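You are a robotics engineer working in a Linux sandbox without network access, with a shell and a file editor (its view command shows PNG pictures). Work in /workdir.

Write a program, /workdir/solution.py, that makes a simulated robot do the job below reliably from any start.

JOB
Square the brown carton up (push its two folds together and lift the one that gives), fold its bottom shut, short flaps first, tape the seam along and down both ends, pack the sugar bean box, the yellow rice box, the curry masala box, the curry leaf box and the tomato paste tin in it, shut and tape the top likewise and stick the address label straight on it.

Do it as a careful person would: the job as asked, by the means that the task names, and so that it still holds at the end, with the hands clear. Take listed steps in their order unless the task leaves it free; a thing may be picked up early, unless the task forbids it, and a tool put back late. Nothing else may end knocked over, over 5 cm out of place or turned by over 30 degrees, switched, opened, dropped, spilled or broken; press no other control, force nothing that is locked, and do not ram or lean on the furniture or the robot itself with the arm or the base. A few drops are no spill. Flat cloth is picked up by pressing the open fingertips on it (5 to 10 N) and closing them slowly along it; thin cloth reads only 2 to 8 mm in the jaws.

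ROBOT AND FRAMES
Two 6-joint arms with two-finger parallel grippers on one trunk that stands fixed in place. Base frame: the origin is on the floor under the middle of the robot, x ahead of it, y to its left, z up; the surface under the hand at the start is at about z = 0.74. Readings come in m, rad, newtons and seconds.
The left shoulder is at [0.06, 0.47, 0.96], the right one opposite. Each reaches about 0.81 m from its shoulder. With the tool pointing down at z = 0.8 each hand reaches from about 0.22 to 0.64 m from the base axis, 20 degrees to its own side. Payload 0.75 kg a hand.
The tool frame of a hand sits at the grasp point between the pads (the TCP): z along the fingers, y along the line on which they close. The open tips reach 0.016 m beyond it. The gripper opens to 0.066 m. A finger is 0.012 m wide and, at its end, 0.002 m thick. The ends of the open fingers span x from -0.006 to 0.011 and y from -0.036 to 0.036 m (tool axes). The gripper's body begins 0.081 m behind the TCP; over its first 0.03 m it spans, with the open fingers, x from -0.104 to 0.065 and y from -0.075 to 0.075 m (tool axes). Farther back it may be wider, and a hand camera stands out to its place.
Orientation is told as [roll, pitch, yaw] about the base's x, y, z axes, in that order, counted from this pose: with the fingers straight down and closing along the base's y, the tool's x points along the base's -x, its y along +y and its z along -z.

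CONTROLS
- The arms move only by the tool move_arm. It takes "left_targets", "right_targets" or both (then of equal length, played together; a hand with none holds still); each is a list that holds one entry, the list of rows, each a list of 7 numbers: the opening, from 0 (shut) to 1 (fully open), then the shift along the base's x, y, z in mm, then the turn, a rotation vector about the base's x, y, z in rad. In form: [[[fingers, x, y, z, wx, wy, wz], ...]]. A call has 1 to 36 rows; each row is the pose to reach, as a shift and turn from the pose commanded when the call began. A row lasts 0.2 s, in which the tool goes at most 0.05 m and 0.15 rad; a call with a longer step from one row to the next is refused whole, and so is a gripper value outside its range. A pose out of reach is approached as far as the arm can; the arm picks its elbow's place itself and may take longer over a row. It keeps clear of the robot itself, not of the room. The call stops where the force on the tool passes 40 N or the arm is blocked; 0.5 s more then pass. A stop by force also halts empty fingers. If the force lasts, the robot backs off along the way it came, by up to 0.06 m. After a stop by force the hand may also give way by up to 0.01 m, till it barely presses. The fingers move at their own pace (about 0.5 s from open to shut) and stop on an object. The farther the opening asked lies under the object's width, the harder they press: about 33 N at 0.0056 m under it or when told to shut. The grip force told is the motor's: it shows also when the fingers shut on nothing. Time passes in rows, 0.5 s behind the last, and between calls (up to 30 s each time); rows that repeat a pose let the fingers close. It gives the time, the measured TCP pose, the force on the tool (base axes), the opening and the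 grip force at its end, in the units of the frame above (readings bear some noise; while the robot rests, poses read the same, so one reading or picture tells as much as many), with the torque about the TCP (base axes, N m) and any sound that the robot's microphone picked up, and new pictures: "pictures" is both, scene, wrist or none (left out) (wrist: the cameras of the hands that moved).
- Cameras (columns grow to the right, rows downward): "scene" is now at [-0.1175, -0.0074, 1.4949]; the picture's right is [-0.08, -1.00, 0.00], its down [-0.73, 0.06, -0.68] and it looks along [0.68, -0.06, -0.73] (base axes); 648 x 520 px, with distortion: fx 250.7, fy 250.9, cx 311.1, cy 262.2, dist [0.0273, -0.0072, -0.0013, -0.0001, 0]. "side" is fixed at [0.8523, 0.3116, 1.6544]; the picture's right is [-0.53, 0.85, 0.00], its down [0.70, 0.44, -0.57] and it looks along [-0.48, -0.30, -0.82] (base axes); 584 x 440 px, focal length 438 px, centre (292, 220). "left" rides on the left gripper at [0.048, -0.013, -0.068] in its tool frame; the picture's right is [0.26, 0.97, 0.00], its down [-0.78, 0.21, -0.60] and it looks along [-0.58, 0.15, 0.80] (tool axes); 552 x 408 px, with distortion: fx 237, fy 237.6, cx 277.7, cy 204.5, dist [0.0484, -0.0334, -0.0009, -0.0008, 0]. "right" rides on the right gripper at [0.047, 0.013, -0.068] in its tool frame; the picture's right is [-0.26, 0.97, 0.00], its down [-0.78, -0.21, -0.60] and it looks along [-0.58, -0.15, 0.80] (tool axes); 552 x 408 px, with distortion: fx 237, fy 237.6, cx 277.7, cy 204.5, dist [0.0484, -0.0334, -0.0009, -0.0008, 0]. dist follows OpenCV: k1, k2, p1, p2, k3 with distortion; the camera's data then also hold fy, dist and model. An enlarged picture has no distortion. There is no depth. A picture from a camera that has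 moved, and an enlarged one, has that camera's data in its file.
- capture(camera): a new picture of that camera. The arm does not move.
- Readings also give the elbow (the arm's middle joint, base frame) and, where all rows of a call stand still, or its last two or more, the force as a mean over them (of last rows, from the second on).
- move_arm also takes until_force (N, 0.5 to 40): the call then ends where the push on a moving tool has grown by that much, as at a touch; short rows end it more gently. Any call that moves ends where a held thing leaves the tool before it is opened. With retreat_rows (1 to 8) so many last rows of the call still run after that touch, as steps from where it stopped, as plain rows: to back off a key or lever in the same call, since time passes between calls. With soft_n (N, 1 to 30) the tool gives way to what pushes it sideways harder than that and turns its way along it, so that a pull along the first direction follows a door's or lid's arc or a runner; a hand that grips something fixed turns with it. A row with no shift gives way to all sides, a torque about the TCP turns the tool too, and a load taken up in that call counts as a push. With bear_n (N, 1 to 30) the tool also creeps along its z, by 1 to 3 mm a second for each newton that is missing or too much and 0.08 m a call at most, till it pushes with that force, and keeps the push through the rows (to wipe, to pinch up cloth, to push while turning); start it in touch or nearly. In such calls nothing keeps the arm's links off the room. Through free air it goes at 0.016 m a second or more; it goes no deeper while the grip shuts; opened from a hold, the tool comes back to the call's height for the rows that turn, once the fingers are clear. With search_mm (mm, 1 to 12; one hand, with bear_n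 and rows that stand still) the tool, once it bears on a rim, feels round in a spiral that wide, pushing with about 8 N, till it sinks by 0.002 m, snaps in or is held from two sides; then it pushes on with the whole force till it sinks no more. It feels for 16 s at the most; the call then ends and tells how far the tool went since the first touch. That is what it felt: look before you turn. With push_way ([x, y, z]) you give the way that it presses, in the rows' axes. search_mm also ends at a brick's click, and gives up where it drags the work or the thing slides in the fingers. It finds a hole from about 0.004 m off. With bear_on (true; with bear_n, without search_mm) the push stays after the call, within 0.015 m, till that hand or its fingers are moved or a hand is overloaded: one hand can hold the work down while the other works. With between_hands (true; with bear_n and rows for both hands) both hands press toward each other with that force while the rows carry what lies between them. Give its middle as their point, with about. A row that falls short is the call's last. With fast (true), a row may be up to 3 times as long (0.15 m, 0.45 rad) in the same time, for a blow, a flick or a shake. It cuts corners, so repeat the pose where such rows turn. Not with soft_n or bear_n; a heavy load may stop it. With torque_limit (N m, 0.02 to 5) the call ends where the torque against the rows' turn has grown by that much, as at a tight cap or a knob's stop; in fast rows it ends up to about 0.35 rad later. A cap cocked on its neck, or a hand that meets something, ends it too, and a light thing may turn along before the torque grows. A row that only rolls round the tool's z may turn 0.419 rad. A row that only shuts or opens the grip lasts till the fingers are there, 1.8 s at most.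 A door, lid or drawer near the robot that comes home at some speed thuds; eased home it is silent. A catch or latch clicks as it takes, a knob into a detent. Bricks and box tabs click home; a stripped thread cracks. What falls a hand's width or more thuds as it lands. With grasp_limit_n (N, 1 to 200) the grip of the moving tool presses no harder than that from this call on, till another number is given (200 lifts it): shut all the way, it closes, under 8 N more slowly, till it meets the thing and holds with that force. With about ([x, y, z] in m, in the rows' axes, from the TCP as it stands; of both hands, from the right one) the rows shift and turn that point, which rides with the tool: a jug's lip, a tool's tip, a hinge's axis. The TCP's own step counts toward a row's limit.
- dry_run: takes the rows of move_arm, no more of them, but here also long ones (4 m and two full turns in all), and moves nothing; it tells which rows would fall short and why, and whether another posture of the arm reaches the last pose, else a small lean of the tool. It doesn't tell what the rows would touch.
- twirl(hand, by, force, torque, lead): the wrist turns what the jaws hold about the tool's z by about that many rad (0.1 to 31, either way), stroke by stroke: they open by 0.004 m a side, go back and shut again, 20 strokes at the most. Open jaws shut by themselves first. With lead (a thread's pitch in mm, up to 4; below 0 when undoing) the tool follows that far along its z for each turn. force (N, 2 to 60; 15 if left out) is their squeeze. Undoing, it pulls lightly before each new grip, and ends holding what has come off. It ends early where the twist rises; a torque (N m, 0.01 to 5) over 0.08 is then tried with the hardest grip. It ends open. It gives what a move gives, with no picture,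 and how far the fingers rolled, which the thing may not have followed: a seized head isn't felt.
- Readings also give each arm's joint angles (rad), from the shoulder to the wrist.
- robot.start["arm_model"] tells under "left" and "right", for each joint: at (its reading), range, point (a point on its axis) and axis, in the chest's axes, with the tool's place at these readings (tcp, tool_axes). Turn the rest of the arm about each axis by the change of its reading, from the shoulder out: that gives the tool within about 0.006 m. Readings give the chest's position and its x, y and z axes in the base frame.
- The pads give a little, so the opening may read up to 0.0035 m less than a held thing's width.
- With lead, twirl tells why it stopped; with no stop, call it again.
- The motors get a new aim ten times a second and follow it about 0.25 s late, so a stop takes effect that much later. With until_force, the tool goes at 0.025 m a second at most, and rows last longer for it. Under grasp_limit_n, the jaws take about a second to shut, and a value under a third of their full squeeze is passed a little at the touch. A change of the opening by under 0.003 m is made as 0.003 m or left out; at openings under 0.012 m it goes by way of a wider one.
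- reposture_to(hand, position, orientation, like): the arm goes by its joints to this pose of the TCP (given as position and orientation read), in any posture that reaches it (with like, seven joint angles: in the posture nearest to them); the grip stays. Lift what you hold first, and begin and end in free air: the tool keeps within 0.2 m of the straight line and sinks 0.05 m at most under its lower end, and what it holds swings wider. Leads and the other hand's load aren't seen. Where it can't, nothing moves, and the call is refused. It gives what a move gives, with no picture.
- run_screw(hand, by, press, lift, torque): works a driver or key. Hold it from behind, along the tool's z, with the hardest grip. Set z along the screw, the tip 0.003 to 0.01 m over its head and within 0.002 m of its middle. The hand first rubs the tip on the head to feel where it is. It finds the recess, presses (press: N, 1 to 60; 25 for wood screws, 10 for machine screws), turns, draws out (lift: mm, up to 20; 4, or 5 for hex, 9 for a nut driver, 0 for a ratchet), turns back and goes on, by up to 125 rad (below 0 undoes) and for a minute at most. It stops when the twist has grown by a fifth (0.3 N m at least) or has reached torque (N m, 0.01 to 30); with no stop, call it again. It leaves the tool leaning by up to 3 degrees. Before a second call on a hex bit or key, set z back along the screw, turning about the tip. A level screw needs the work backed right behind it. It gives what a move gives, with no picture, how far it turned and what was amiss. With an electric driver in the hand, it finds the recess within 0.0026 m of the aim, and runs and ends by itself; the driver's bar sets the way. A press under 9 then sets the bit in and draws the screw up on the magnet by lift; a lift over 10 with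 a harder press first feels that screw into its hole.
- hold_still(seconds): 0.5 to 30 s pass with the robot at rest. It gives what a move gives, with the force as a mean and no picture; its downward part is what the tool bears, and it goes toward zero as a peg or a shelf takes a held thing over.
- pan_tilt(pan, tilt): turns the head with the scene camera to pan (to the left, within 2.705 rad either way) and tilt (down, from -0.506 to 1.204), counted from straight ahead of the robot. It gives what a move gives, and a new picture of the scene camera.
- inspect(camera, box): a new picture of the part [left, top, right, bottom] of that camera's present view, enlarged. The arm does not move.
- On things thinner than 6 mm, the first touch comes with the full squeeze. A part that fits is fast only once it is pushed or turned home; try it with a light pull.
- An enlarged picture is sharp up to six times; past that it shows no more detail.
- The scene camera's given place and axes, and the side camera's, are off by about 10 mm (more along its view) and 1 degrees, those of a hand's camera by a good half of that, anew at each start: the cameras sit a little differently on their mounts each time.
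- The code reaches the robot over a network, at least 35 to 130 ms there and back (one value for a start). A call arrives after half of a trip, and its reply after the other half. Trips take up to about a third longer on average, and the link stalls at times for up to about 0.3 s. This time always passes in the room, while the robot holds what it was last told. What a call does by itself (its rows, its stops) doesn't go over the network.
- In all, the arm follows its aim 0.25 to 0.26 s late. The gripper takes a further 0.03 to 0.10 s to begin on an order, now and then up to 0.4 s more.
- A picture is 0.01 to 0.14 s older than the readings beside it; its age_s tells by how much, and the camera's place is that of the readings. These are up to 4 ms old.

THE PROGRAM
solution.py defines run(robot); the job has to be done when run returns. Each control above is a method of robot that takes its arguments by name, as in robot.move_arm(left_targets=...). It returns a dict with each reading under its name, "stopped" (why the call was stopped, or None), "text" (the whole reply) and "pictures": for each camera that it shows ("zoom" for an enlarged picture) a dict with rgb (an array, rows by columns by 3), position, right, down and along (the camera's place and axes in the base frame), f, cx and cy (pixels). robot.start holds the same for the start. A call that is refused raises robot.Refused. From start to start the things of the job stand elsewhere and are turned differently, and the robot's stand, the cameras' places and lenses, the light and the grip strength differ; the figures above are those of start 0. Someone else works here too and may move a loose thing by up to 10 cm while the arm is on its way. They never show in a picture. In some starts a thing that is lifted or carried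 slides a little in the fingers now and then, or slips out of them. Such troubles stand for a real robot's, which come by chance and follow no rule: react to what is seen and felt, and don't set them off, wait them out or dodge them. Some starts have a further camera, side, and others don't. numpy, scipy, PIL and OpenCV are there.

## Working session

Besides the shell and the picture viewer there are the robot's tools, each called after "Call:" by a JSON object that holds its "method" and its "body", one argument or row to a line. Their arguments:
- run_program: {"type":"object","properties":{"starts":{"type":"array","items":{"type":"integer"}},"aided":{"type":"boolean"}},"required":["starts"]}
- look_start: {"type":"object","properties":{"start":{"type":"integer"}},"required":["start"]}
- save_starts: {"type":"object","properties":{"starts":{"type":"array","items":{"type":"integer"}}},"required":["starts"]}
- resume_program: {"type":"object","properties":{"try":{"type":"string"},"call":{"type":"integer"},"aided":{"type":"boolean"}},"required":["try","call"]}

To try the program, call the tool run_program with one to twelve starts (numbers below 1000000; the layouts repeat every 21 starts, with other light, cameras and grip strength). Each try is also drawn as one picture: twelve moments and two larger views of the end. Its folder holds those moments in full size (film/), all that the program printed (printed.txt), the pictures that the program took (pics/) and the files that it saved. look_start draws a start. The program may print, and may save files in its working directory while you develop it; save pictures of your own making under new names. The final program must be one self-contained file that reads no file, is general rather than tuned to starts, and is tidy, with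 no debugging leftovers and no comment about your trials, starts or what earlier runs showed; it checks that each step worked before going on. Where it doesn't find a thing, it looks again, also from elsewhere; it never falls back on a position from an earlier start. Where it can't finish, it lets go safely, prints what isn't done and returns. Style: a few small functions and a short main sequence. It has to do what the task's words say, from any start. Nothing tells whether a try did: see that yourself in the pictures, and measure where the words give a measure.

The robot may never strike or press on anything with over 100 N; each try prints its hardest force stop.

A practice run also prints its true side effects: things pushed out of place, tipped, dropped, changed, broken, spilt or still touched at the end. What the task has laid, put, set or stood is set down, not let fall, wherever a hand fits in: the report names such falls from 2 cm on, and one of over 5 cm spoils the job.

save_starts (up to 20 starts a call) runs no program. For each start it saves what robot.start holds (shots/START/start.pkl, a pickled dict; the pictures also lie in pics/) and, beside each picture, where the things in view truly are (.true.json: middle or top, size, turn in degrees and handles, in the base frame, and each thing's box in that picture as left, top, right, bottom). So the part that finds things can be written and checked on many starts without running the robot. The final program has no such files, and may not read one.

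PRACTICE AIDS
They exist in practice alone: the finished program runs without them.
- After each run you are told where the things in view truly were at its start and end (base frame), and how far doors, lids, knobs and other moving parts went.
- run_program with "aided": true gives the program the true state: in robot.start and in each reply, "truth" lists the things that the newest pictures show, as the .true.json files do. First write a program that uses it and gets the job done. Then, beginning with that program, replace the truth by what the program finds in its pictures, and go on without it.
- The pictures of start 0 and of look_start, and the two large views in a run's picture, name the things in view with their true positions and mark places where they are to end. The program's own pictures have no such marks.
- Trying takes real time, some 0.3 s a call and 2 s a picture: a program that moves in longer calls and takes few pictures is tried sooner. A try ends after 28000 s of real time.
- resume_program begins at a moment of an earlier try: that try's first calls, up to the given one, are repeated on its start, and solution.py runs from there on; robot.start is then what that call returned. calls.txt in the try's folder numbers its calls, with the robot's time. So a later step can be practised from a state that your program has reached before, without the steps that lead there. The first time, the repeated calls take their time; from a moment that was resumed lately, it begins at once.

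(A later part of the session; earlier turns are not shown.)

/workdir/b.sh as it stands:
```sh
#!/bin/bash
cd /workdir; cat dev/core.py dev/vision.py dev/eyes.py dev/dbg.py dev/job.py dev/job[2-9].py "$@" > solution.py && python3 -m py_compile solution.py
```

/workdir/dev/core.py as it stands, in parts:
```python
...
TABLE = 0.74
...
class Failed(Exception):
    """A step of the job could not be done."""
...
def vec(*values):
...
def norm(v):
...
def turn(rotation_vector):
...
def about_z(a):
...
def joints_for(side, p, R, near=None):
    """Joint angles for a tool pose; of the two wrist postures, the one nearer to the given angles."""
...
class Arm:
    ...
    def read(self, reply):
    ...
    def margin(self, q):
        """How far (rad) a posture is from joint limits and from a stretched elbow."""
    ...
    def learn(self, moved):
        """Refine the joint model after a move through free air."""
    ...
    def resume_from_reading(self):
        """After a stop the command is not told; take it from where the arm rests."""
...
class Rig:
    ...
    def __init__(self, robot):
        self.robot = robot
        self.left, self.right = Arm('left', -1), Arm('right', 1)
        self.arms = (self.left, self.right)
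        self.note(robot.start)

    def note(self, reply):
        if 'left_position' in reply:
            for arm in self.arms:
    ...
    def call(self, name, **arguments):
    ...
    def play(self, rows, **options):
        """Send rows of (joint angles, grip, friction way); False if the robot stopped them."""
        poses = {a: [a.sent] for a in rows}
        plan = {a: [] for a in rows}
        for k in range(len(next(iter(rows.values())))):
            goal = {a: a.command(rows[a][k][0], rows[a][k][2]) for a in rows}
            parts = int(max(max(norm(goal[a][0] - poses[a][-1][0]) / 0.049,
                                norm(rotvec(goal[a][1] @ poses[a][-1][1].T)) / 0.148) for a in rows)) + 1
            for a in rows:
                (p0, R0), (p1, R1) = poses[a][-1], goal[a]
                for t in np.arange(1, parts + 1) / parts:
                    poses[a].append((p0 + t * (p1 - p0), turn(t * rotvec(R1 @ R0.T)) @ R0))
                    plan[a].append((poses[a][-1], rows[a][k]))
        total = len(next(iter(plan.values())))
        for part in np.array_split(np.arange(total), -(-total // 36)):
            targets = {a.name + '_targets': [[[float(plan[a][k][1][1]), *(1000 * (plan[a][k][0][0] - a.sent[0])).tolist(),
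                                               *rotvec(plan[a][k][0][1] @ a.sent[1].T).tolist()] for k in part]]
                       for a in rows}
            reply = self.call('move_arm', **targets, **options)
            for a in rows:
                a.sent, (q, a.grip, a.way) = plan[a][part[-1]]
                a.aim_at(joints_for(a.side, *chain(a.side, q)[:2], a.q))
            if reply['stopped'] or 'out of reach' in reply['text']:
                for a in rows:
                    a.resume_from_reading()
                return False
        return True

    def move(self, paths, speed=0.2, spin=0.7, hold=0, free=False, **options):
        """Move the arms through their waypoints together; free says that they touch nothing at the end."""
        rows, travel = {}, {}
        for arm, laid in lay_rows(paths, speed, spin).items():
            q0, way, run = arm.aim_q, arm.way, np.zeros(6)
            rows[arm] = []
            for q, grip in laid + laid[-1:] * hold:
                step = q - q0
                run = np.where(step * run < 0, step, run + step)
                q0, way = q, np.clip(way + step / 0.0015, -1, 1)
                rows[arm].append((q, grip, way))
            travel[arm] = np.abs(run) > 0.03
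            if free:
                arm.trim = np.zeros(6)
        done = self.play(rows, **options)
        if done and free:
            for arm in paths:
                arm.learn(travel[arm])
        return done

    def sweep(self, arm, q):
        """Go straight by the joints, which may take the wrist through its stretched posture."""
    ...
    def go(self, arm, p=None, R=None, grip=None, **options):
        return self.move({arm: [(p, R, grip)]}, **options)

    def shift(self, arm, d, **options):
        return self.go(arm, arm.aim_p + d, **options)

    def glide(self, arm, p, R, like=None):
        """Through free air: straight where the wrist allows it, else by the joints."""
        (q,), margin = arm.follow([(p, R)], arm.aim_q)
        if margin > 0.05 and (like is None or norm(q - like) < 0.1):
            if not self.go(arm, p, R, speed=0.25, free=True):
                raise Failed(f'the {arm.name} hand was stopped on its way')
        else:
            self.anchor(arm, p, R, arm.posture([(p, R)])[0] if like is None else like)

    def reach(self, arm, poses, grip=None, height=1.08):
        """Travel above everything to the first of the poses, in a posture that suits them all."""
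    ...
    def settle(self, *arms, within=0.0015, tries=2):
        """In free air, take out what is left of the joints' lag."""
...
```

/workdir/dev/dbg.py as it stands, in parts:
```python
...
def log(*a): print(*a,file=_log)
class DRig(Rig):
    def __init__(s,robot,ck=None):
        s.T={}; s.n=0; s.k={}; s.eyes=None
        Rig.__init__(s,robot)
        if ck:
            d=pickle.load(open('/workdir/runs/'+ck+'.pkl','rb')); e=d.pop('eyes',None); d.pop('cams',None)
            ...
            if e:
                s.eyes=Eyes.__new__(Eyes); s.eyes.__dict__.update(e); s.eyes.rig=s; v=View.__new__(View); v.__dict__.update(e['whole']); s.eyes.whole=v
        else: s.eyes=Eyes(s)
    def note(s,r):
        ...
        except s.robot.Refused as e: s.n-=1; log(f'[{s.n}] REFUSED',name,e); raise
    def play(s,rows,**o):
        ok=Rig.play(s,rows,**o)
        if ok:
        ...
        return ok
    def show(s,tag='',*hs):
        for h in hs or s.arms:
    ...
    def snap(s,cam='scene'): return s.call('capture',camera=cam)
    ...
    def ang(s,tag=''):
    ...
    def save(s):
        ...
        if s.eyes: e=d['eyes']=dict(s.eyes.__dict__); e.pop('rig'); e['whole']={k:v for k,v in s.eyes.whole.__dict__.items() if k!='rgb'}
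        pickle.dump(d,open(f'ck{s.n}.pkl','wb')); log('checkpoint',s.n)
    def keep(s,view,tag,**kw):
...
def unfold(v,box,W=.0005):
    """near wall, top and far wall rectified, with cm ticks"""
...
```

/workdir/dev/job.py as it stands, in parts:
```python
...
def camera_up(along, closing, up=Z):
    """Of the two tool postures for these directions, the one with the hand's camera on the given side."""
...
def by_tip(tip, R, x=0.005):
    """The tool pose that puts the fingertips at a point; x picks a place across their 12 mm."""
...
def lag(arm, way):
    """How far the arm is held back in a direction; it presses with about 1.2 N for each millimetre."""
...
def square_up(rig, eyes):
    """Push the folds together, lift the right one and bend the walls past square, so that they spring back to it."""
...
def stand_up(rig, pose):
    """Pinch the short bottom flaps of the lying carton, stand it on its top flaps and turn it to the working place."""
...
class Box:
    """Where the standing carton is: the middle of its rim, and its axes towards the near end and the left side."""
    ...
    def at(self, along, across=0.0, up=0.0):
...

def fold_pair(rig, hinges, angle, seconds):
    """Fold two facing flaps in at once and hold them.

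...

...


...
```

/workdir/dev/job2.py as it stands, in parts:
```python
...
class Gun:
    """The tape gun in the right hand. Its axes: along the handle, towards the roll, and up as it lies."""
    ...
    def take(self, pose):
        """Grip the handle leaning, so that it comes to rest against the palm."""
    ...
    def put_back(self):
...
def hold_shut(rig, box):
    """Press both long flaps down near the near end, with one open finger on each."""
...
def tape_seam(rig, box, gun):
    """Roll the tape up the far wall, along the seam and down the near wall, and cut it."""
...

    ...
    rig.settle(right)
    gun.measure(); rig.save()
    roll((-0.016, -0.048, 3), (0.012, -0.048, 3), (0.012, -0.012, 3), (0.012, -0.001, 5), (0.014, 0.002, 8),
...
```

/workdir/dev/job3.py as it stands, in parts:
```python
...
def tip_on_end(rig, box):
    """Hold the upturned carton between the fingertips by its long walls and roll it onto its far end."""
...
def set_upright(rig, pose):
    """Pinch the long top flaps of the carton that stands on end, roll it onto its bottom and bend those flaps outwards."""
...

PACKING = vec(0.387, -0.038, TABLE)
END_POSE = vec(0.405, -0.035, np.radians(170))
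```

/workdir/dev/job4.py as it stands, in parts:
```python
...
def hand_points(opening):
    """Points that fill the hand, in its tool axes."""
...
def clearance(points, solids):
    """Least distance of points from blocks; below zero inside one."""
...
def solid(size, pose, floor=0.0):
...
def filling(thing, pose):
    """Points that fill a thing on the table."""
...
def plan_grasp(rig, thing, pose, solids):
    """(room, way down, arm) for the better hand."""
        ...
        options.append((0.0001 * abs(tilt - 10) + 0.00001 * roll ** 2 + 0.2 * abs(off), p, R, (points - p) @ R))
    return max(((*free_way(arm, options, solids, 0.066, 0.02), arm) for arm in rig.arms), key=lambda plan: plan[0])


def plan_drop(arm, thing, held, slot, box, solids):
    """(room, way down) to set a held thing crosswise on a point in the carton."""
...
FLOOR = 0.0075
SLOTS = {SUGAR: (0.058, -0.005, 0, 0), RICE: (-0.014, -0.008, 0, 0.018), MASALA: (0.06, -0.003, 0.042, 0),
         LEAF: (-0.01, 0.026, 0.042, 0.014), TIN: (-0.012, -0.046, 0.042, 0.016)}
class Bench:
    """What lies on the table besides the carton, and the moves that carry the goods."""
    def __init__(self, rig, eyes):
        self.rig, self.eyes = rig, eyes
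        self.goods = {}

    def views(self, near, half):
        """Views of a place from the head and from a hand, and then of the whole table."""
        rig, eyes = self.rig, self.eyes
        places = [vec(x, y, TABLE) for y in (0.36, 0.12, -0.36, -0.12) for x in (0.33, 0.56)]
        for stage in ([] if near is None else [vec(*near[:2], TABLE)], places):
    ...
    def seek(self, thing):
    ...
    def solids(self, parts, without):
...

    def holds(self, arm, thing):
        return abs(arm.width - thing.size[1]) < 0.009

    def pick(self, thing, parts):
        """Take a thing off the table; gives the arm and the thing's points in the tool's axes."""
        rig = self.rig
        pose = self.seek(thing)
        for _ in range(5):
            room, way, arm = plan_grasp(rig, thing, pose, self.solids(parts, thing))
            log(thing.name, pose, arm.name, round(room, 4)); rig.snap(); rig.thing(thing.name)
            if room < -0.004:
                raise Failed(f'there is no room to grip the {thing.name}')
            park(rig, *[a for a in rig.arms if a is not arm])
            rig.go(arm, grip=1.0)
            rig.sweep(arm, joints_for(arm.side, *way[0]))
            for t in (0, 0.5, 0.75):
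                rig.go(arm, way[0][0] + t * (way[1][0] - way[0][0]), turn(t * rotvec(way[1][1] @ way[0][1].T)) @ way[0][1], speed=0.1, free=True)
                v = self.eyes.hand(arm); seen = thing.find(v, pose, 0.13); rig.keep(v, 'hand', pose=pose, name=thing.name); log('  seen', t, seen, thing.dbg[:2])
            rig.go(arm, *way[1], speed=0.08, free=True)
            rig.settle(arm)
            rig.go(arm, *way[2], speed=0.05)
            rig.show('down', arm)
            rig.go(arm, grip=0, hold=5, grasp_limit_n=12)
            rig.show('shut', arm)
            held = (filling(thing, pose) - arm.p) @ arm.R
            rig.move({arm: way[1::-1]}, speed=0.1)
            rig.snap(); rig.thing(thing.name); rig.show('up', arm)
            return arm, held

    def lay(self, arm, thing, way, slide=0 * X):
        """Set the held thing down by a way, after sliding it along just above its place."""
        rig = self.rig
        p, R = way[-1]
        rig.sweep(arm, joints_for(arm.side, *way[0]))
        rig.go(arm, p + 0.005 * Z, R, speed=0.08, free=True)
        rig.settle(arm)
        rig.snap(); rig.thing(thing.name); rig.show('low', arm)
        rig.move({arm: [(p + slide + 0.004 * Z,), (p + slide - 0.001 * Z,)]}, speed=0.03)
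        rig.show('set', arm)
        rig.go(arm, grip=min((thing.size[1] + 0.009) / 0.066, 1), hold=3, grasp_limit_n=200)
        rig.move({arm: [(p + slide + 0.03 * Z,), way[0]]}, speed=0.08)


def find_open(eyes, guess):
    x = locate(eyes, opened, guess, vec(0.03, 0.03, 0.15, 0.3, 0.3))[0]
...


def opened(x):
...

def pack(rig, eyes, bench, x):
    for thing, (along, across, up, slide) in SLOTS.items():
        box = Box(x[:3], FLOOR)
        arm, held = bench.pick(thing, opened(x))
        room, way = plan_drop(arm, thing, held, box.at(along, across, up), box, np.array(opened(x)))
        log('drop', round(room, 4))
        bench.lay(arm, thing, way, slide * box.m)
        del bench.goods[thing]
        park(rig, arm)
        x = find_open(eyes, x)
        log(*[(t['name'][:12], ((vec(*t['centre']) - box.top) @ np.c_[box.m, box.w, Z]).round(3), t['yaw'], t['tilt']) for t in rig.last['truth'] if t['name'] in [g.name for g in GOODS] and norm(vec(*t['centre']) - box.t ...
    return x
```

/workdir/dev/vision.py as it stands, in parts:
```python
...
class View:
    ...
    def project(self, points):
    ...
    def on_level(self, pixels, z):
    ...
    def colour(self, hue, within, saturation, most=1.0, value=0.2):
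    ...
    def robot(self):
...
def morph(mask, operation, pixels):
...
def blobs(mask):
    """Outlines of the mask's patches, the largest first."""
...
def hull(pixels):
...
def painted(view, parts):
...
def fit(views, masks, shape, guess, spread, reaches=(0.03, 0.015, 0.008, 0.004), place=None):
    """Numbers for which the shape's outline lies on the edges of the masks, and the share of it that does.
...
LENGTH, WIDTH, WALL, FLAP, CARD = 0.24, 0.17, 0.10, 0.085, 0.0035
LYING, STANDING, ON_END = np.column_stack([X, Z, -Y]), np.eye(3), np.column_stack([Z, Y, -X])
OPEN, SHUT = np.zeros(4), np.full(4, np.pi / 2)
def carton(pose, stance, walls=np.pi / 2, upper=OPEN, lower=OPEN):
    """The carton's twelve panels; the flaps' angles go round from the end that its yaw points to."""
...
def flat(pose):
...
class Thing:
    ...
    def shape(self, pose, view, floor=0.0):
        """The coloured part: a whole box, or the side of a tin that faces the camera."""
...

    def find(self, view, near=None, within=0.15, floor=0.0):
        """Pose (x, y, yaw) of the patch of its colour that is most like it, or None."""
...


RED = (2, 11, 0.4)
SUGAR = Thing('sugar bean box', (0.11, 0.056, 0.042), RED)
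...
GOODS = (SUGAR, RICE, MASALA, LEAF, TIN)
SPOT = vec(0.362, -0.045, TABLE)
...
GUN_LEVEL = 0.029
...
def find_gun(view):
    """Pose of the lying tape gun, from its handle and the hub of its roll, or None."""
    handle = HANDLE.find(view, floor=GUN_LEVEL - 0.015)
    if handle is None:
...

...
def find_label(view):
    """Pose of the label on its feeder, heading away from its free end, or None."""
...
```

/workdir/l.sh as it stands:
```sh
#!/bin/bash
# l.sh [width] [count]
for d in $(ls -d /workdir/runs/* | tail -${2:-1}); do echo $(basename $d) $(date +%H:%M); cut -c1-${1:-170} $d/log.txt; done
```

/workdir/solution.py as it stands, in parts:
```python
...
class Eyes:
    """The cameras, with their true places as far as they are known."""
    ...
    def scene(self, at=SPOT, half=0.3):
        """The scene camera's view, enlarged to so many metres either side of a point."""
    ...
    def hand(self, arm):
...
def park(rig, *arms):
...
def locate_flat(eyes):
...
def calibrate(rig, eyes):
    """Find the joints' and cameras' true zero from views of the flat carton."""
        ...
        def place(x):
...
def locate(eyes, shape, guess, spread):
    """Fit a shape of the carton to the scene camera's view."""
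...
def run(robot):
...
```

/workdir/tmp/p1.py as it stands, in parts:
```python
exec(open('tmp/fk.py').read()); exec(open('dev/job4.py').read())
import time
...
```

View /workdir/tmp/m.png

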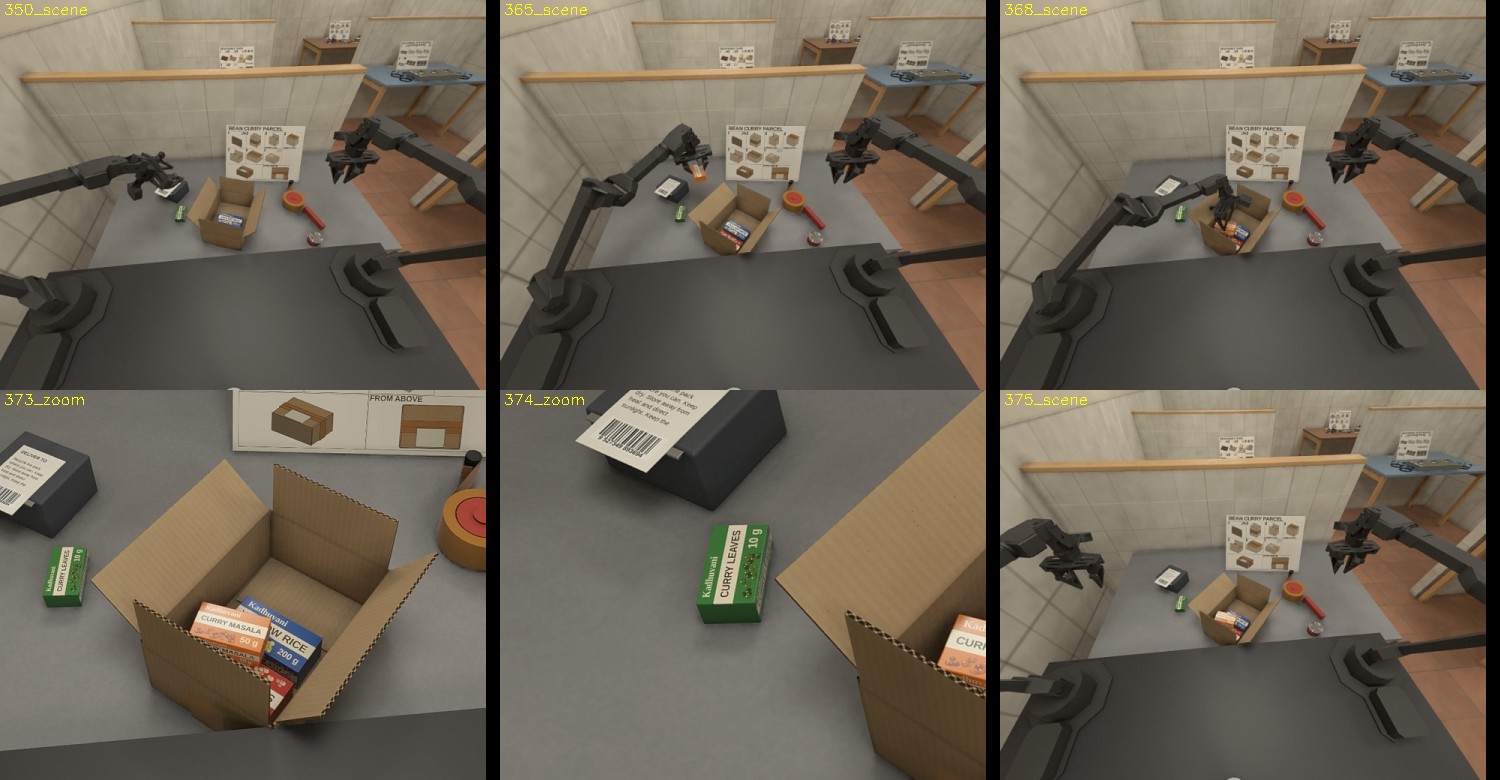

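```bash
cd /workdir; python3 - <<'E'
s=open('dev/core.py').read()
s=s.replace('''        """Send rows of (joint angles, grip, friction way); False if the robot stopped them."""''','''        """Send rows of (joint angles, grip, friction way)."""''')
s=s.replace('''                    a.resume_from_reading()
                return False
        return True
''','''                    a.resume_from_reading()
            if reply['stopped']:
                raise Failed(reply['stopped'])
''')
s=s.replace('''        done = self.play(rows, **options)
        if done and free:
            for arm in paths:
                arm.learn(travel[arm])
        return done
''','''        self.play(rows, **options)
        if free:
            for arm in paths:
                arm.learn(travel[arm])
''')
s=s.replace("return self.move({arm: [(p, R, grip)]}, **options)","self.move({arm: [(p, R, grip)]}, **options)").replace("return self.go(arm, arm.aim_p + d, **options)","self.go(arm, arm.aim_p + d, **options)")
s=s.replace('''            if not self.go(arm, p, R, speed=0.25, free=True):
                raise Failed(f'the {arm.name} hand was stopped on its way')
''','''            self.go(arm, p, R, speed=0.25, free=True)
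''')
open('dev/core.py','w').write(s)

s=open('dev/dbg.py').read()
a,b=s.index('    def play(s,rows'),s.index('    def show(')
s=s[:a]+s[b:]
open('dev/dbg.py','w').write(s)

s=open('dev/vision.py').read()
a,b=s.index('    def find(self, view'),s.index("RED = (2")
s=s[:a]+'''    def mask(self, view, at):
        scale = view.scale(at)
        return morph(morph(view.colour(*self.colour), cv2.MORPH_CLOSE, self.bridge * scale), cv2.MORPH_OPEN, 0.002 * scale)

    def track(self, view, pose, floor=0.0):
        """Its pose (x, y, yaw) if it lies about where it is expected, else None."""
        mask, expected = self.mask(view, vec(*pose[:2], TABLE + floor)), painted(view, self.shape(pose, view, floor))
        if not self.round:
            patches = [cv2.fillConvexPoly(np.zeros_like(mask), np.int32(hull(blob)), 1) for blob in blobs(mask)[:12]]
            mask = max(patches, key=lambda patch: np.sum(patch & expected), default=mask)
        pose, support = fit([view], [mask], lambda x: self.shape(x, view, floor), pose, vec(0.02, 0.02, 0.3), (0.012, 0.008, 0.005))
        self.dbg = support
        return pose if support > 0.45 else None

    def find(self, view, near, within, floor=0.0):
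        """Pose of the patch of its colour that is most like it, or None."""
        near = vec(*near[:2], TABLE + floor + self.size[2] / 2)
        best = (0.6, None)
        for blob in blobs(self.mask(view, near))[:12]:
            ring = hull(blob + 0.5)
            middle = view.on_level((ring.min(0) + ring.max(0)) / 2, near[2])
            if not 0.1 < middle[0] < 0.76 or norm(middle - near) > within:
                continue
            for yaw in np.radians(np.arange(0, 10 if self.round else 180, 10)):
                model = hull(view.project(np.concatenate(self.shape(vec(*middle[:2], yaw), view, floor))))
                shift = (ring.min(0) + ring.max(0) - model.min(0) - model.max(0)) / 2
                common = cv2.intersectConvexConvex(ring, model + shift)[0]
                score = common / (cv2.contourArea(ring) + cv2.contourArea(model) - common)
                if score > best[0]:
                    best = (score, vec(*view.on_level(view.project(middle) + shift, near[2])[:2], yaw))
        return None if best[1] is None else self.track(view, best[1], floor)


'''+s[b:]
s=s.replace("HANDLE.find(view, floor=GUN_LEVEL - 0.015)","HANDLE.find(view, vec(0.4, -0.4), 0.35, GUN_LEVEL - 0.015)")
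open('dev/vision.py','w').write(s)

s=open('dev/job.py').read()
a=s.index('def fold_pair(')
s=s[:a]+'''class Flap:
    """A flap of the standing carton: a point of its hinge, the outward way, and the tool's axes for each of its angles."""

    def __init__(self, hinge, out, axes, rest=0):
        self.hinge, self.out, self.axes, self.rest = hinge, out, axes, rest

    def pose(self, degrees, off=0.005):
        t, r = np.radians(degrees), np.interp(degrees, (55, 100), (0.07, 0.045))
        return by_tip(self.hinge + r * (Z * np.cos(t) - self.out * np.sin(t)) + off * (self.out * np.cos(t) + Z * np.sin(t)),
                      self.axes(degrees), 0)


def fold(rig, flaps, angle, seconds=0):
    """Fold flaps in, each with the shut fingers of one hand, and hold them."""
    ways = {arm: [flap.pose(flap.rest, 0.03)] + [flap.pose(a) for a in np.linspace(flap.rest, angle, 12)] for arm, flap in flaps.items()}
    for arm, way in ways.items():
        rig.reach(arm, way, 0, height=flaps[arm].hinge[2] + 0.13)
    rig.move(ways, speed=0.08)
    rig.snap('scene'); rig.ang('held'); rig.show('', *flaps)
    if seconds:
        rig.call('hold_still', seconds=seconds)


def release(rig, flaps, angle):
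    rig.move({arm: [flap.pose(a) for a in np.linspace(angle, 30, 6)] + [(flap.pose(0)[0] + 0.04 * Z,)]
              for arm, flap in flaps.items()}, speed=0.1)


def far_flap(box):
    def axes(angle):
        lean = np.interp(angle, (0, 45, 90), (0.2, 0.33, 0.25)) * box.m - np.interp(angle, (0, 15, 45), (0.35, 0.3, 0)) * box.w
        return camera_up(-Z - lean, box.w, -box.m)

    return Flap(box.at(-LENGTH / 2, 0, -0.004), -box.m, axes)


def long_flap(box, arm, along=0.0, rest=0):
    out = -arm.side * box.w
    return Flap(box.at(along) + WIDTH / 2 * out, out, lambda _: camera_up(-Z - 0.8 * out, box.m, out), rest)


def fold_short(rig, box):
    """Bend both short flaps far in, so that they spring back to level."""
    near = Flap(box.at(LENGTH / 2, 0, -0.004), box.m, lambda a: camera_up(-Z - np.interp(a, (60, 130), (0.5, 0.1)) * box.m, box.w, box.m))
    flaps = {rig.left: near, rig.right: far_flap(box)}
    fold(rig, flaps, 162, 8)
    release(rig, flaps, 162)


def fold_long(rig, box):
    flaps = {arm: long_flap(box, arm) for arm in rig.arms}
    fold(rig, flaps, 93, 8)
    release(rig, flaps, 93)


def fold_top(rig, box, splay):
    """Shut the packed carton. The goods leave only the far flap room to be bent far in; the others are held in turn."""
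    left, right = rig.arms
    fold(rig, {right: far_flap(box)}, 162, 8)
    release(rig, {right: far_flap(box)}, 162)
    park(rig, right)
    near = Flap(box.at(LENGTH / 2, 0.032, -0.004), box.m,
                lambda a: camera_up(-Z - np.interp(a, (40, 90), (0.5, 0.2)) * box.m - 0.18 * box.w, box.m, -box.w))
    flaps = {arm: long_flap(box, arm, along, rest) for arm, along, rest in zip(rig.arms, (0.03, -0.07), splay)}
    fold(rig, {left: near}, 95)
    fold(rig, {right: flaps[right]}, 95)
    rig.shift(left, 0.11 * Z, speed=0.1)
    fold(rig, {left: flaps[left]}, 93, 8)
    release(rig, {left: flaps[left]}, 93)
    hold_shut(rig, box)
    rig.snap(); rig.ang('shut')
    rig.shift(right, 0.08 * Z - 0.06 * box.w, speed=0.1)
    park(rig, right)
'''
open('dev/job.py','w').write(s)

s=open('dev/job4.py').read()
s=s.replace("solids, 0.066, 0.02), arm)","solids, 0.066, 0.55 * thing.size[2] + 0.011), arm)")
a,b=s.index('    def holds('),s.index('def find_open(')
s=s[:a]+'''    def pick(self, thing, parts):
        """Take a thing off the table; gives the arm, the way it took, and the thing's points in the tool's axes."""
        rig, pose = self.rig, self.seek(thing)
        room, way, arm = plan_grasp(rig, thing, pose, self.solids(parts, thing))
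        log(thing.name, pose, arm.name, round(room, 4))
        if room < 0.001:
            raise Failed(f'there is no room to grip the {thing.name}')
        park(rig, *[a for a in rig.arms if a is not arm])
        rig.go(arm, grip=1.0, grasp_limit_n=200)
        rig.sweep(arm, joints_for(arm.side, *way[0]))
        rig.go(arm, *way[1], speed=0.1, free=True)
        view = self.eyes.hand(arm); seen = thing.track(view, pose)
        rig.keep(view, 'hand', pose=pose, name=thing.name); log('  seen', seen, thing.dbg); rig.thing(thing.name)
        if seen is None or norm((seen - pose) * [1, 1, 0.06]) > 0.012:
            rig.go(arm, *way[0])
            raise Failed(f'the {thing.name} was not where it had been seen')
        spin = about_z(seen[2] - pose[2])
        way = [(vec(*seen[:2], 0) + spin @ (p - vec(*pose[:2], 0)), spin @ R) for p, R in way]
        rig.go(arm, *way[1], speed=0.05)
        rig.settle(arm)
        rig.go(arm, *way[2], speed=0.05)
        rig.show('down', arm)
        if lag(arm, -Z) < 0.007:
            rig.go(arm, grip=0, hold=5, grasp_limit_n=12)
        held = (filling(thing, seen) - arm.p) @ arm.R
        if abs(arm.width - thing.size[1]) > 0.008 or arm.grip:
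            rig.move({arm: [(None, None, 1.0)] * 3 + way[1::-1]}, grasp_limit_n=200)
            raise Failed(f'the {thing.name} was not gripped')
        rig.move({arm: way[1::-1]}, speed=0.1)
        return arm, way, held

    def lay(self, arm, thing, way, slide=0 * X):
        """Set the held thing down by a way, after sliding it along just above its place."""
        rig, (p, R) = self.rig, way[-1]
        rig.sweep(arm, joints_for(arm.side, *way[0]))
        rig.go(arm, p + 0.007 * Z, R, speed=0.08, free=True)
        rig.settle(arm)
        rig.move({arm: [(p + slide + 0.005 * Z,), (p + slide - 0.001 * Z,)]}, speed=0.03)
        rig.show('set', arm)
        if abs(arm.width - thing.size[1]) > 0.008:
            raise Failed(f'the {thing.name} slipped')
        rig.go(arm, grip=min((thing.size[1] + 0.009) / 0.066, 1), hold=3, grasp_limit_n=200)
        rig.move({arm: [(p + slide + 0.03 * Z,), way[0]]}, speed=0.08)
        park(rig, arm)

    def set_aside(self, thing, parts):
        """Move a thing from the working place to free room on the table."""
        arm, way, held = self.pick(thing, parts)
        pose, (p, R), solids = self.goods[thing], way[-1], self.solids([*parts, WORKING_PLACE], thing)
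        points = p + np.r_[hand_points(0.066), held] @ R.T
        shifts = [vec(x - pose[0], -arm.side * y - pose[1], 0) for x in np.arange(0.32, 0.6, 0.02) for y in np.arange(0.2, 0.48, 0.02)]
        shift = max((d for d in shifts if all(arm.margin(joints_for(arm.side, p + d + up * Z, R)) > 0.1 for up in (0, 0.2))),
                    key=lambda d: min(clearance(points + d, solids), 0.03) - 0.02 * norm(d))
        self.lay(arm, thing, [(p + shift + 0.2 * Z, R), (p + shift, R)])
        self.goods[thing] = pose + shift


WORKING_PLACE = solid((0.33, 0.25, 0.1), vec(0.354, -0.024, np.radians(160)))


def retry(rig, step, tries=4):
    """Do a step again, from parked arms, if it fails."""
    for left in reversed(range(tries)):
        try:
            return step()
        except Failed as trouble:
            log('RETRY', trouble)
            if not left:
                raise
            withdraw(rig)


def withdraw(rig):
    for arm in rig.arms:
        rig.go(arm, grip=1.0, hold=2, grasp_limit_n=200)
        if arm.aim_p[2] < 0.97:
            rig.go(arm, vec(*arm.aim_p[:2], 0.98), speed=0.08)
    park(rig)


def clear_place(rig, eyes, bench):
    parts = flat(locate_flat(eyes)[0])
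    for thing in GOODS:
        if clearance(filling(thing, bench.goods[thing]), WORKING_PLACE[None]) < 0:
            retry(rig, lambda: bench.set_aside(thing, parts))


'''+s[b:]
a=s.index('def pack(')
s=s[:a]+'''def pack(rig, eyes, bench, x):
    def put_in():
        box, parts = Box(x[:3], FLOOR), opened(x)
        arm, _, held = bench.pick(thing, parts)
        room, way = plan_drop(arm, thing, held, box.at(along, across, up), box, np.array(parts))
        log('drop', round(room, 4))
        bench.lay(arm, thing, way, slide * box.m)
        del bench.goods[thing]

    for thing, (along, across, up, slide) in SLOTS.items():
        retry(rig, put_in)
        x = find_open(eyes, x); box = Box(x[:3], FLOOR)
    log(*[(t['name'][:12], ((vec(*t['centre']) - box.top) @ np.c_[box.m, box.w, Z]).round(3), t['yaw'], t['tilt']) for t in rig.last.get('truth', []) if t['name'] in [g.name for g in GOODS] and norm(vec(*t['centre']) - box.top) < .13])
    return x
'''
s=s.replace('''        self.goods = {}
''','''        self.goods = {}
        for thing in GOODS:
            self.seek(thing)
        self.label = find_label(eyes.scene(vec(0.58, 0.28, 0.8), 0.25))
        self.gun = find_gun(eyes.scene(vec(0.42, -0.36, TABLE), 0.3))
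''')
open('dev/job4.py','w').write(s)
s=open('dev/job3.py').read()
s=s.replace("PACKING = vec(0.387, -0.038, TABLE)","PACKING = vec(0.39, -0.034, TABLE)")
open('dev/job3.py','w').write(s)
s=open('dev/dbg.py').read()
s=s.replace("        pickle.dump(d,open(f'ck","""        b=d.pop('bench',None)
        if b: d['k']=dict(d['k'],goods={t.name:p for t,p in b.goods.items()},label=b.label,gun=b.gun)
        pickle.dump(d,open(f'ck""")
s=s.replace("        else: s.eyes=Eyes(s)","""            if 'goods' in s.k:
                b=s.bench=Bench.__new__(Bench); b.rig,b.eyes,b.label,b.gun=s,s.eyes,s.k['label'],s.k['gun']; b.goods={t:s.k['goods'][t.name] for t in GOODS if t.name in s.k['goods']}
        else: s.eyes=Eyes(s)""")
s=s.replace("log('checkpoint',s.n)","log('checkpoint',s.n,s.k.get('stage'),round(s.t))")
open('dev/dbg.py','w').write(s)
E
cat > dev/m.py <<'E'


def stages(g):
    eyes=g.eyes; sp=vec(.03,.03,.15); K=g.k
    def see(shape,guess=None): K['box']=locate(eyes,shape,K['box'][:3] if guess is None else guess,sp)[0]; return K['box']
    def tape(box):
        gun=Gun(g,eyes); gun.take(find_gun(eyes.scene(vec(.42,-.36,TABLE),.3))); tape_seam(g,box,gun); gun.put_back()
    def cal(): park(g); calibrate(g,eyes)
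    def clear(): g.bench=Bench(g,eyes); log(g.bench.label,g.bench.gun); clear_place(g,eyes,g.bench)
    def square(): K['box']=square_up(g,eyes)
    def stand(): stand_up(g,K['box']); see(lambda x:carton(x,STANDING),np.r_[SPOT[:2],np.radians(160)])
    def bottom():
        fold_short(g,Box(K['box'],.186)); park(g); see(lambda x:carton(x,STANDING,upper=np.radians([95,0,95,0])))
        fold_long(g,Box(K['box'],.186)); park(g); see(lambda x:carton(x,STANDING,upper=np.radians([95,55,95,55])))
    def tape1():
        box=Box(K['box'],.186); hold_shut(g,box); tape(box); see(lambda x:carton(x,STANDING,upper=SHUT))
        cv2.imwrite('tape1.png',unfold(eyes.scene(box.top,.2),Box(K['box'],.186)))
    def flip():
        tip_on_end(g,Box(K['box'],.186)); set_upright(g,see(lambda x:carton(x,ON_END,upper=SHUT),END_POSE))
        K['box']=find_open(eyes,np.r_[PACKING[:2],np.radians([160,-35,-35])])
    def packing(): K['box']=pack(g,eyes,g.bench,K['box'])
    def top(): fold_top(g,Box(K['box'][:3],.1025),np.degrees(K['box'][[4,3]]))
    def tape2():
        box=Box(K['box'][:3],.1025); tape(box); see(lambda x:carton(x,STANDING,upper=SHUT,lower=SHUT))
        cv2.imwrite('tape2.png',unfold(eyes.scene(box.top,.2),Box(K['box'],.1025)))
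    return [cal,clear,square,stand,bottom,tape1,flip,packing,top,tape2]
def go(robot,ck=None,until=None):
    g=DRig(robot,ck); S=stages(g); names=[f.__name__ for f in S]
    for f in S[names.index(g.k['stage'])+1 if ck else 0:]:
        try: f()
        except (Failed,robot.Refused) as e:
            import traceback; log('FAILED',f.__name__,repr(e),*[f'{t.name}:{t.lineno}' for t in traceback.extract_tb(e.__traceback__)[1:-2]]); g.show(); g.snap(); g.ang(); return g
        g.k['stage']=f.__name__; g.save()
        if f.__name__==until: break
    return g
E
sed -i 's/; gun.measure(); rig.save()/X/; s/gun.measure(); rig.save()/gun.measure()/' dev/job2.py
sed -i 's#dev/job\[2-9\].py#dev/job[2-9].py dev/m.py#' b.sh
cat > r.sh <<'E'
#!/bin/bash
# r.sh [ck|None] [until]
cd /workdir; ck=${1:-None}; [ $ck != None ] && ck="'$ck'"; printf "def run(robot): go(robot,$ck,'${2:-end}')\n" > dev/f0.py; ./b.sh dev/f0.py
E
chmod +x r.sh; ./r.sh
```

```text
(no output)
```

Call:
{"method": "run_program", "body": {
  "starts": [0],
  "aided": true
}}

```text
start 0: the program crashed; ended at 0 s after 0 calls; force stops 0; side effects: none; picture: runs/061_start0/film.png
truly, at the start (base frame, m): brown carton middle [0.35, -0.03, 0.742], turned -81.0 degrees; sugar bean box middle [0.329, 0.158, 0.761], turned 20.0 degrees; brown carton inside top [0.306, -0.037, 0.828], turned -81.0 degrees; yellow rice box middle [0.282, 0.334, 0.761], turned -127.0 degrees; curry masala box middle [0.521, 0.071, 0.755], turned 15.0 degrees; curry leaf box middle [0.45, 0.199, 0.754], turned -3.0 degrees; tomato paste tin middle [0.252, -0.398, 0.759], turned -117.0 degrees; address label middle [0.581, 0.265, 0.815], turned -123.0 degrees; brown carton left wall middle [0.344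, 0.005, 0.749], turned to 2.0 degrees (shut 90.0, open 0.0); brown carton front bottom flap middle [0.257, -0.045, 0.742], turned to 0.0 degrees (shut 90.0, open 0.0); brown carton left bottom flap middle [0.255, -0.01, 0.749], turned to 0.0 degrees (shut 90.0, open 0.0); brown carton back wall middle [0.378, -0.197, 0.752], turned to 178.0 degrees (shut 90.0, open 0.0); brown carton left top flap middle [0.433, 0.02, 0.749], turned to 0.0 degrees (shut 90.0, open 0.0); brown carton front top flap middle [0.442, -0.014, 0.742], turned to 0.0 degrees (shut 90.0, open 0.0); brown carton back bottom flap middle [0.285, -0.213, 0.752], turned to 0.0 degrees (shut 90.0, open 0.0); brown carton back top flap middle [0.47, -0.182, 0.752], turned to 0.0 degrees (shut 90.0, open 0.0)
truly, at the end (base frame, m): brown carton middle [0.35, -0.03, 0.742], turned -81.0 degrees; sugar bean box middle [0.329, 0.158, 0.761], turned 20.0 degrees; brown carton inside top [0.306, -0.037, 0.828], turned -81.0 degrees; yellow rice box middle [0.282, 0.334, 0.761], turned -127.0 degrees; curry masala box middle [0.521, 0.071, 0.755], turned 15.0 degrees; curry leaf box middle [0.45, 0.199, 0.754], turned -3.0 degrees; tomato paste tin middle [0.252, -0.398, 0.759], turned -117.0 degrees; address label middle [0.581, 0.265, 0.815], turned -123.0 degrees; brown carton left wall middle [0.344, 0.005, 0.749], turned to 2.0 degrees (shut 90.0, open 0.0); brown carton front bottom flap middle [0.257, -0.045, 0.742], turned to 0.0 degrees (shut 90.0, open 0.0); brown carton left bottom flap middle [0.255, -0.01, 0.749], turned to 0.0 degrees (shut 90.0, open 0.0); brown carton back wall middle [0.378, -0.197, 0.752], turned to 178.0 degrees (shut 90.0, open 0.0); brown carton left top flap middle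 [0.433, 0.02, 0.749], turned to 0.0 degrees (shut 90.0, open 0.0); brown carton front top flap middle [0.442, -0.014, 0.742], turned to 0.0 degrees (shut 90.0, open 0.0); brown carton back bottom flap middle [0.285, -0.213, 0.752], turned to 0.0 degrees (shut 90.0, open 0.0); brown carton back top flap middle [0.47, -0.182, 0.752], turned to 0.0 degrees (shut 90.0, open 0.0)
truly, parts that move: brown carton left wall turns from 90 (shut) to 0 (open) degrees: 2 at the start, 2 to 2 on the way, 2 at the end; brown carton front bottom flap turns from 90 (shut) to 0 (open) degrees: 0 at the start, 0 to 0 on the way, 0 at the end; brown carton left bottom flap turns from 90 (shut) to 0 (open) degrees: 0 at the start, 0 to 0 on the way, 0 at the end; brown carton back wall turns from 90 (shut) to 0 (open) degrees: 178 at the start, 178 to 178 on the way, 178 at the end; brown carton left top flap turns from 90 (shut) to 0 (open) degrees: 0 at the start, 0 to 0 on the way, 0 at the end; brown carton front top flap turns from 90 (shut) to 0 (open) degrees: 0 at the start, 0 to 0 on the way, 0 at the end; brown carton back bottom flap turns from 90 (shut) to 0 (open) degrees: 0 at the start, 0 to 0 on the way, 0 at the end; brown carton back top flap turns from 90 (shut) to 0 (open) degrees: 0 at the start, 0 to 0 on the way, 0 at the end
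Traceback (most recent call last):
  File "solution.py", line 1579, in run
    def run(robot): go(robot,None,'end')
                    ~~^^^^^^^^^^^^^^^^^^
  File "solution.py", line 1573, in go
    try: f()
         ~^^
  File "solution.py", line 1551, in cal
    def cal(): park(g); calibrate(g,eyes)
               ~~~~^^^
  File "solution.py", line 713, in park
    if norm(arm.aim_p - p) > 0.001:
            ^^^^^^^^^
AttributeError: 'Arm' object has no attribute 'aim_p'. Did you mean: 'aim_at'?
```

```bash
cd /workdir; ./l.sh 170 | grep -v '^[0-9]* (' | tail -90
```

```text
061_start0 03:18
```

```bash
cd /workdir; python3 - <<'E'
s=open('dev/core.py').read()
s=s.replace('''        self.note(robot.start)
''','''        self.note(robot.start)
        for arm in self.arms:
            arm.resume_from_reading()
''')
open('dev/core.py','w').write(s)
E
./r.sh; python3 -m pyflakes solution.py 2>/dev/null | grep -v redefin | head
```

```text
(no output)
```

Call:
{"method": "run_program", "body": {
  "starts": [0],
  "aided": true
}}

```text
start 0: the program ran to its end; ended at 705 s after 415 calls; force stops 0; side effects: pk carton back top is still touched; pk carton left top is still touched; pk carton front top is still touched; picture: runs/062_start0/film.png
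truly, at the start (base frame, m): brown carton middle [0.35, -0.03, 0.742], turned -81.0 degrees; sugar bean box middle [0.329, 0.158, 0.761], turned 20.0 degrees; brown carton inside top [0.306, -0.037, 0.828], turned -81.0 degrees; yellow rice box middle [0.282, 0.334, 0.761], turned -127.0 degrees; curry masala box middle [0.521, 0.071, 0.755], turned 15.0 degrees; curry leaf box middle [0.45, 0.199, 0.754], turned -3.0 degrees; tomato paste tin middle [0.252, -0.398, 0.759], turned -117.0 degrees; address label middle [0.581, 0.265, 0.815], turned -123.0 degrees; brown carton left wall middle [0.344, 0.005, 0.749], turned to 2.0 degrees (shut 90.0, open 0.0); brown carton front bottom flap middle [0.257, -0.045, 0.742], turned to 0.0 degrees (shut 90.0, open 0.0); brown carton left bottom flap middle [0.255, -0.01, 0.749], turned to 0.0 degrees (shut 90.0, open 0.0); brown carton back wall middle [0.378, -0.197, 0.752], turned to 178.0 degrees (shut 90.0, open 0.0); brown carton left top flap middle [0.433, 0.02, 0.749], turned to 0.0 degrees (shut 90.0, open 0.0); brown carton front top flap middle [0.442, -0.014, 0.742], turned to 0.0 degrees (shut 90.0, open 0.0); brown carton back bottom flap middle [0.285, -0.213, 0.752], turned to 0.0 degrees (shut 90.0, open 0.0); brown carton back top flap middle [0.47, -0.182, 0.752], turned to 0.0 degrees (shut 90.0, open 0.0)
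truly, at the end (base frame, m): brown carton middle [0.284, -0.089, 0.792], turned 155.0 degrees; sugar bean box middle [0.253, 0.021, 0.768], turned 68.0 degrees; brown carton inside top [0.321, -0.011, 0.748], turned 155.0 degrees; yellow rice box middle [0.319, -0.014, 0.764], turned -116.0 degrees; curry masala box middle [0.251, 0.02, 0.804], turned 64.0 degrees; curry leaf box middle [0.324, 0.015, 0.799], turned 65.0 degrees; tomato paste tin middle [0.289, -0.052, 0.804], turned -52.0 degrees; address label middle [0.581, 0.265, 0.815], turned -123.0 degrees; brown carton back top flap middle [0.356, 0.077, 0.886], turned to -9.2 degrees (shut 90.0, open 0.0); brown carton left top flap middle [0.416, -0.056, 0.88], turned to 19.1 degrees (shut 90.0, open 0.0); brown carton left wall middle [0.429, -0.061, 0.792], turned to 87.8 degrees (shut 90.0, open 0.0); brown carton back wall middle [0.353, 0.07, 0.792], turned to 92.2 degrees (shut 90.0, open 0.0); brown carton left bottom flap middle [0.389, -0.044, 0.745], turned to 89.7 degrees (shut 90.0, open 0.0); brown carton back bottom flap middle [0.334, 0.031, 0.742], turned to 90.0 degrees (shut 90.0, open 0.0); brown carton front top flap middle [0.273, -0.112, 0.878], turned to -36.7 degrees (shut 90.0, open 0.0); brown carton front bottom flap middle [0.303, -0.05, 0.742], turned to 90.0 degrees (shut 90.0, open 0.0)
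truly, parts that move: brown carton left wall turns from 90 (shut) to 0 (open) degrees: 2 at the start, 2 to 135 on the way, 87.8 at the end; brown carton front bottom flap turns from 90 (shut) to 0 (open) degrees: 0 at the start, -0.1 to 90.3 on the way, 90 at the end; brown carton left bottom flap turns from 90 (shut) to 0 (open) degrees: 0 at the start, -2.8 to 147.1 on the way, 89.7 at the end; brown carton back wall turns from 90 (shut) to 0 (open) degrees: 178 at the start, 45 to 178 on the way, 92.2 at the end; brown carton left top flap turns from 90 (shut) to 0 (open) degrees: 0 at the start, 0 to 32.6 on the way, 19.1 at the end; brown carton front top flap turns from 90 (shut) to 0 (open) degrees: 0 at the start, -63.7 to 2 on the way, -36.7 at the end; brown carton back bottom flap turns from 90 (shut) to 0 (open) degrees: 0 at the start, -0.8 to 90.3 on the way, 90 at the end; brown carton back top flap turns from 90 (shut) to 0 (open) degrees: 0 at the start, -63.4 to 3.6 on the way, -9.2 at the end
```

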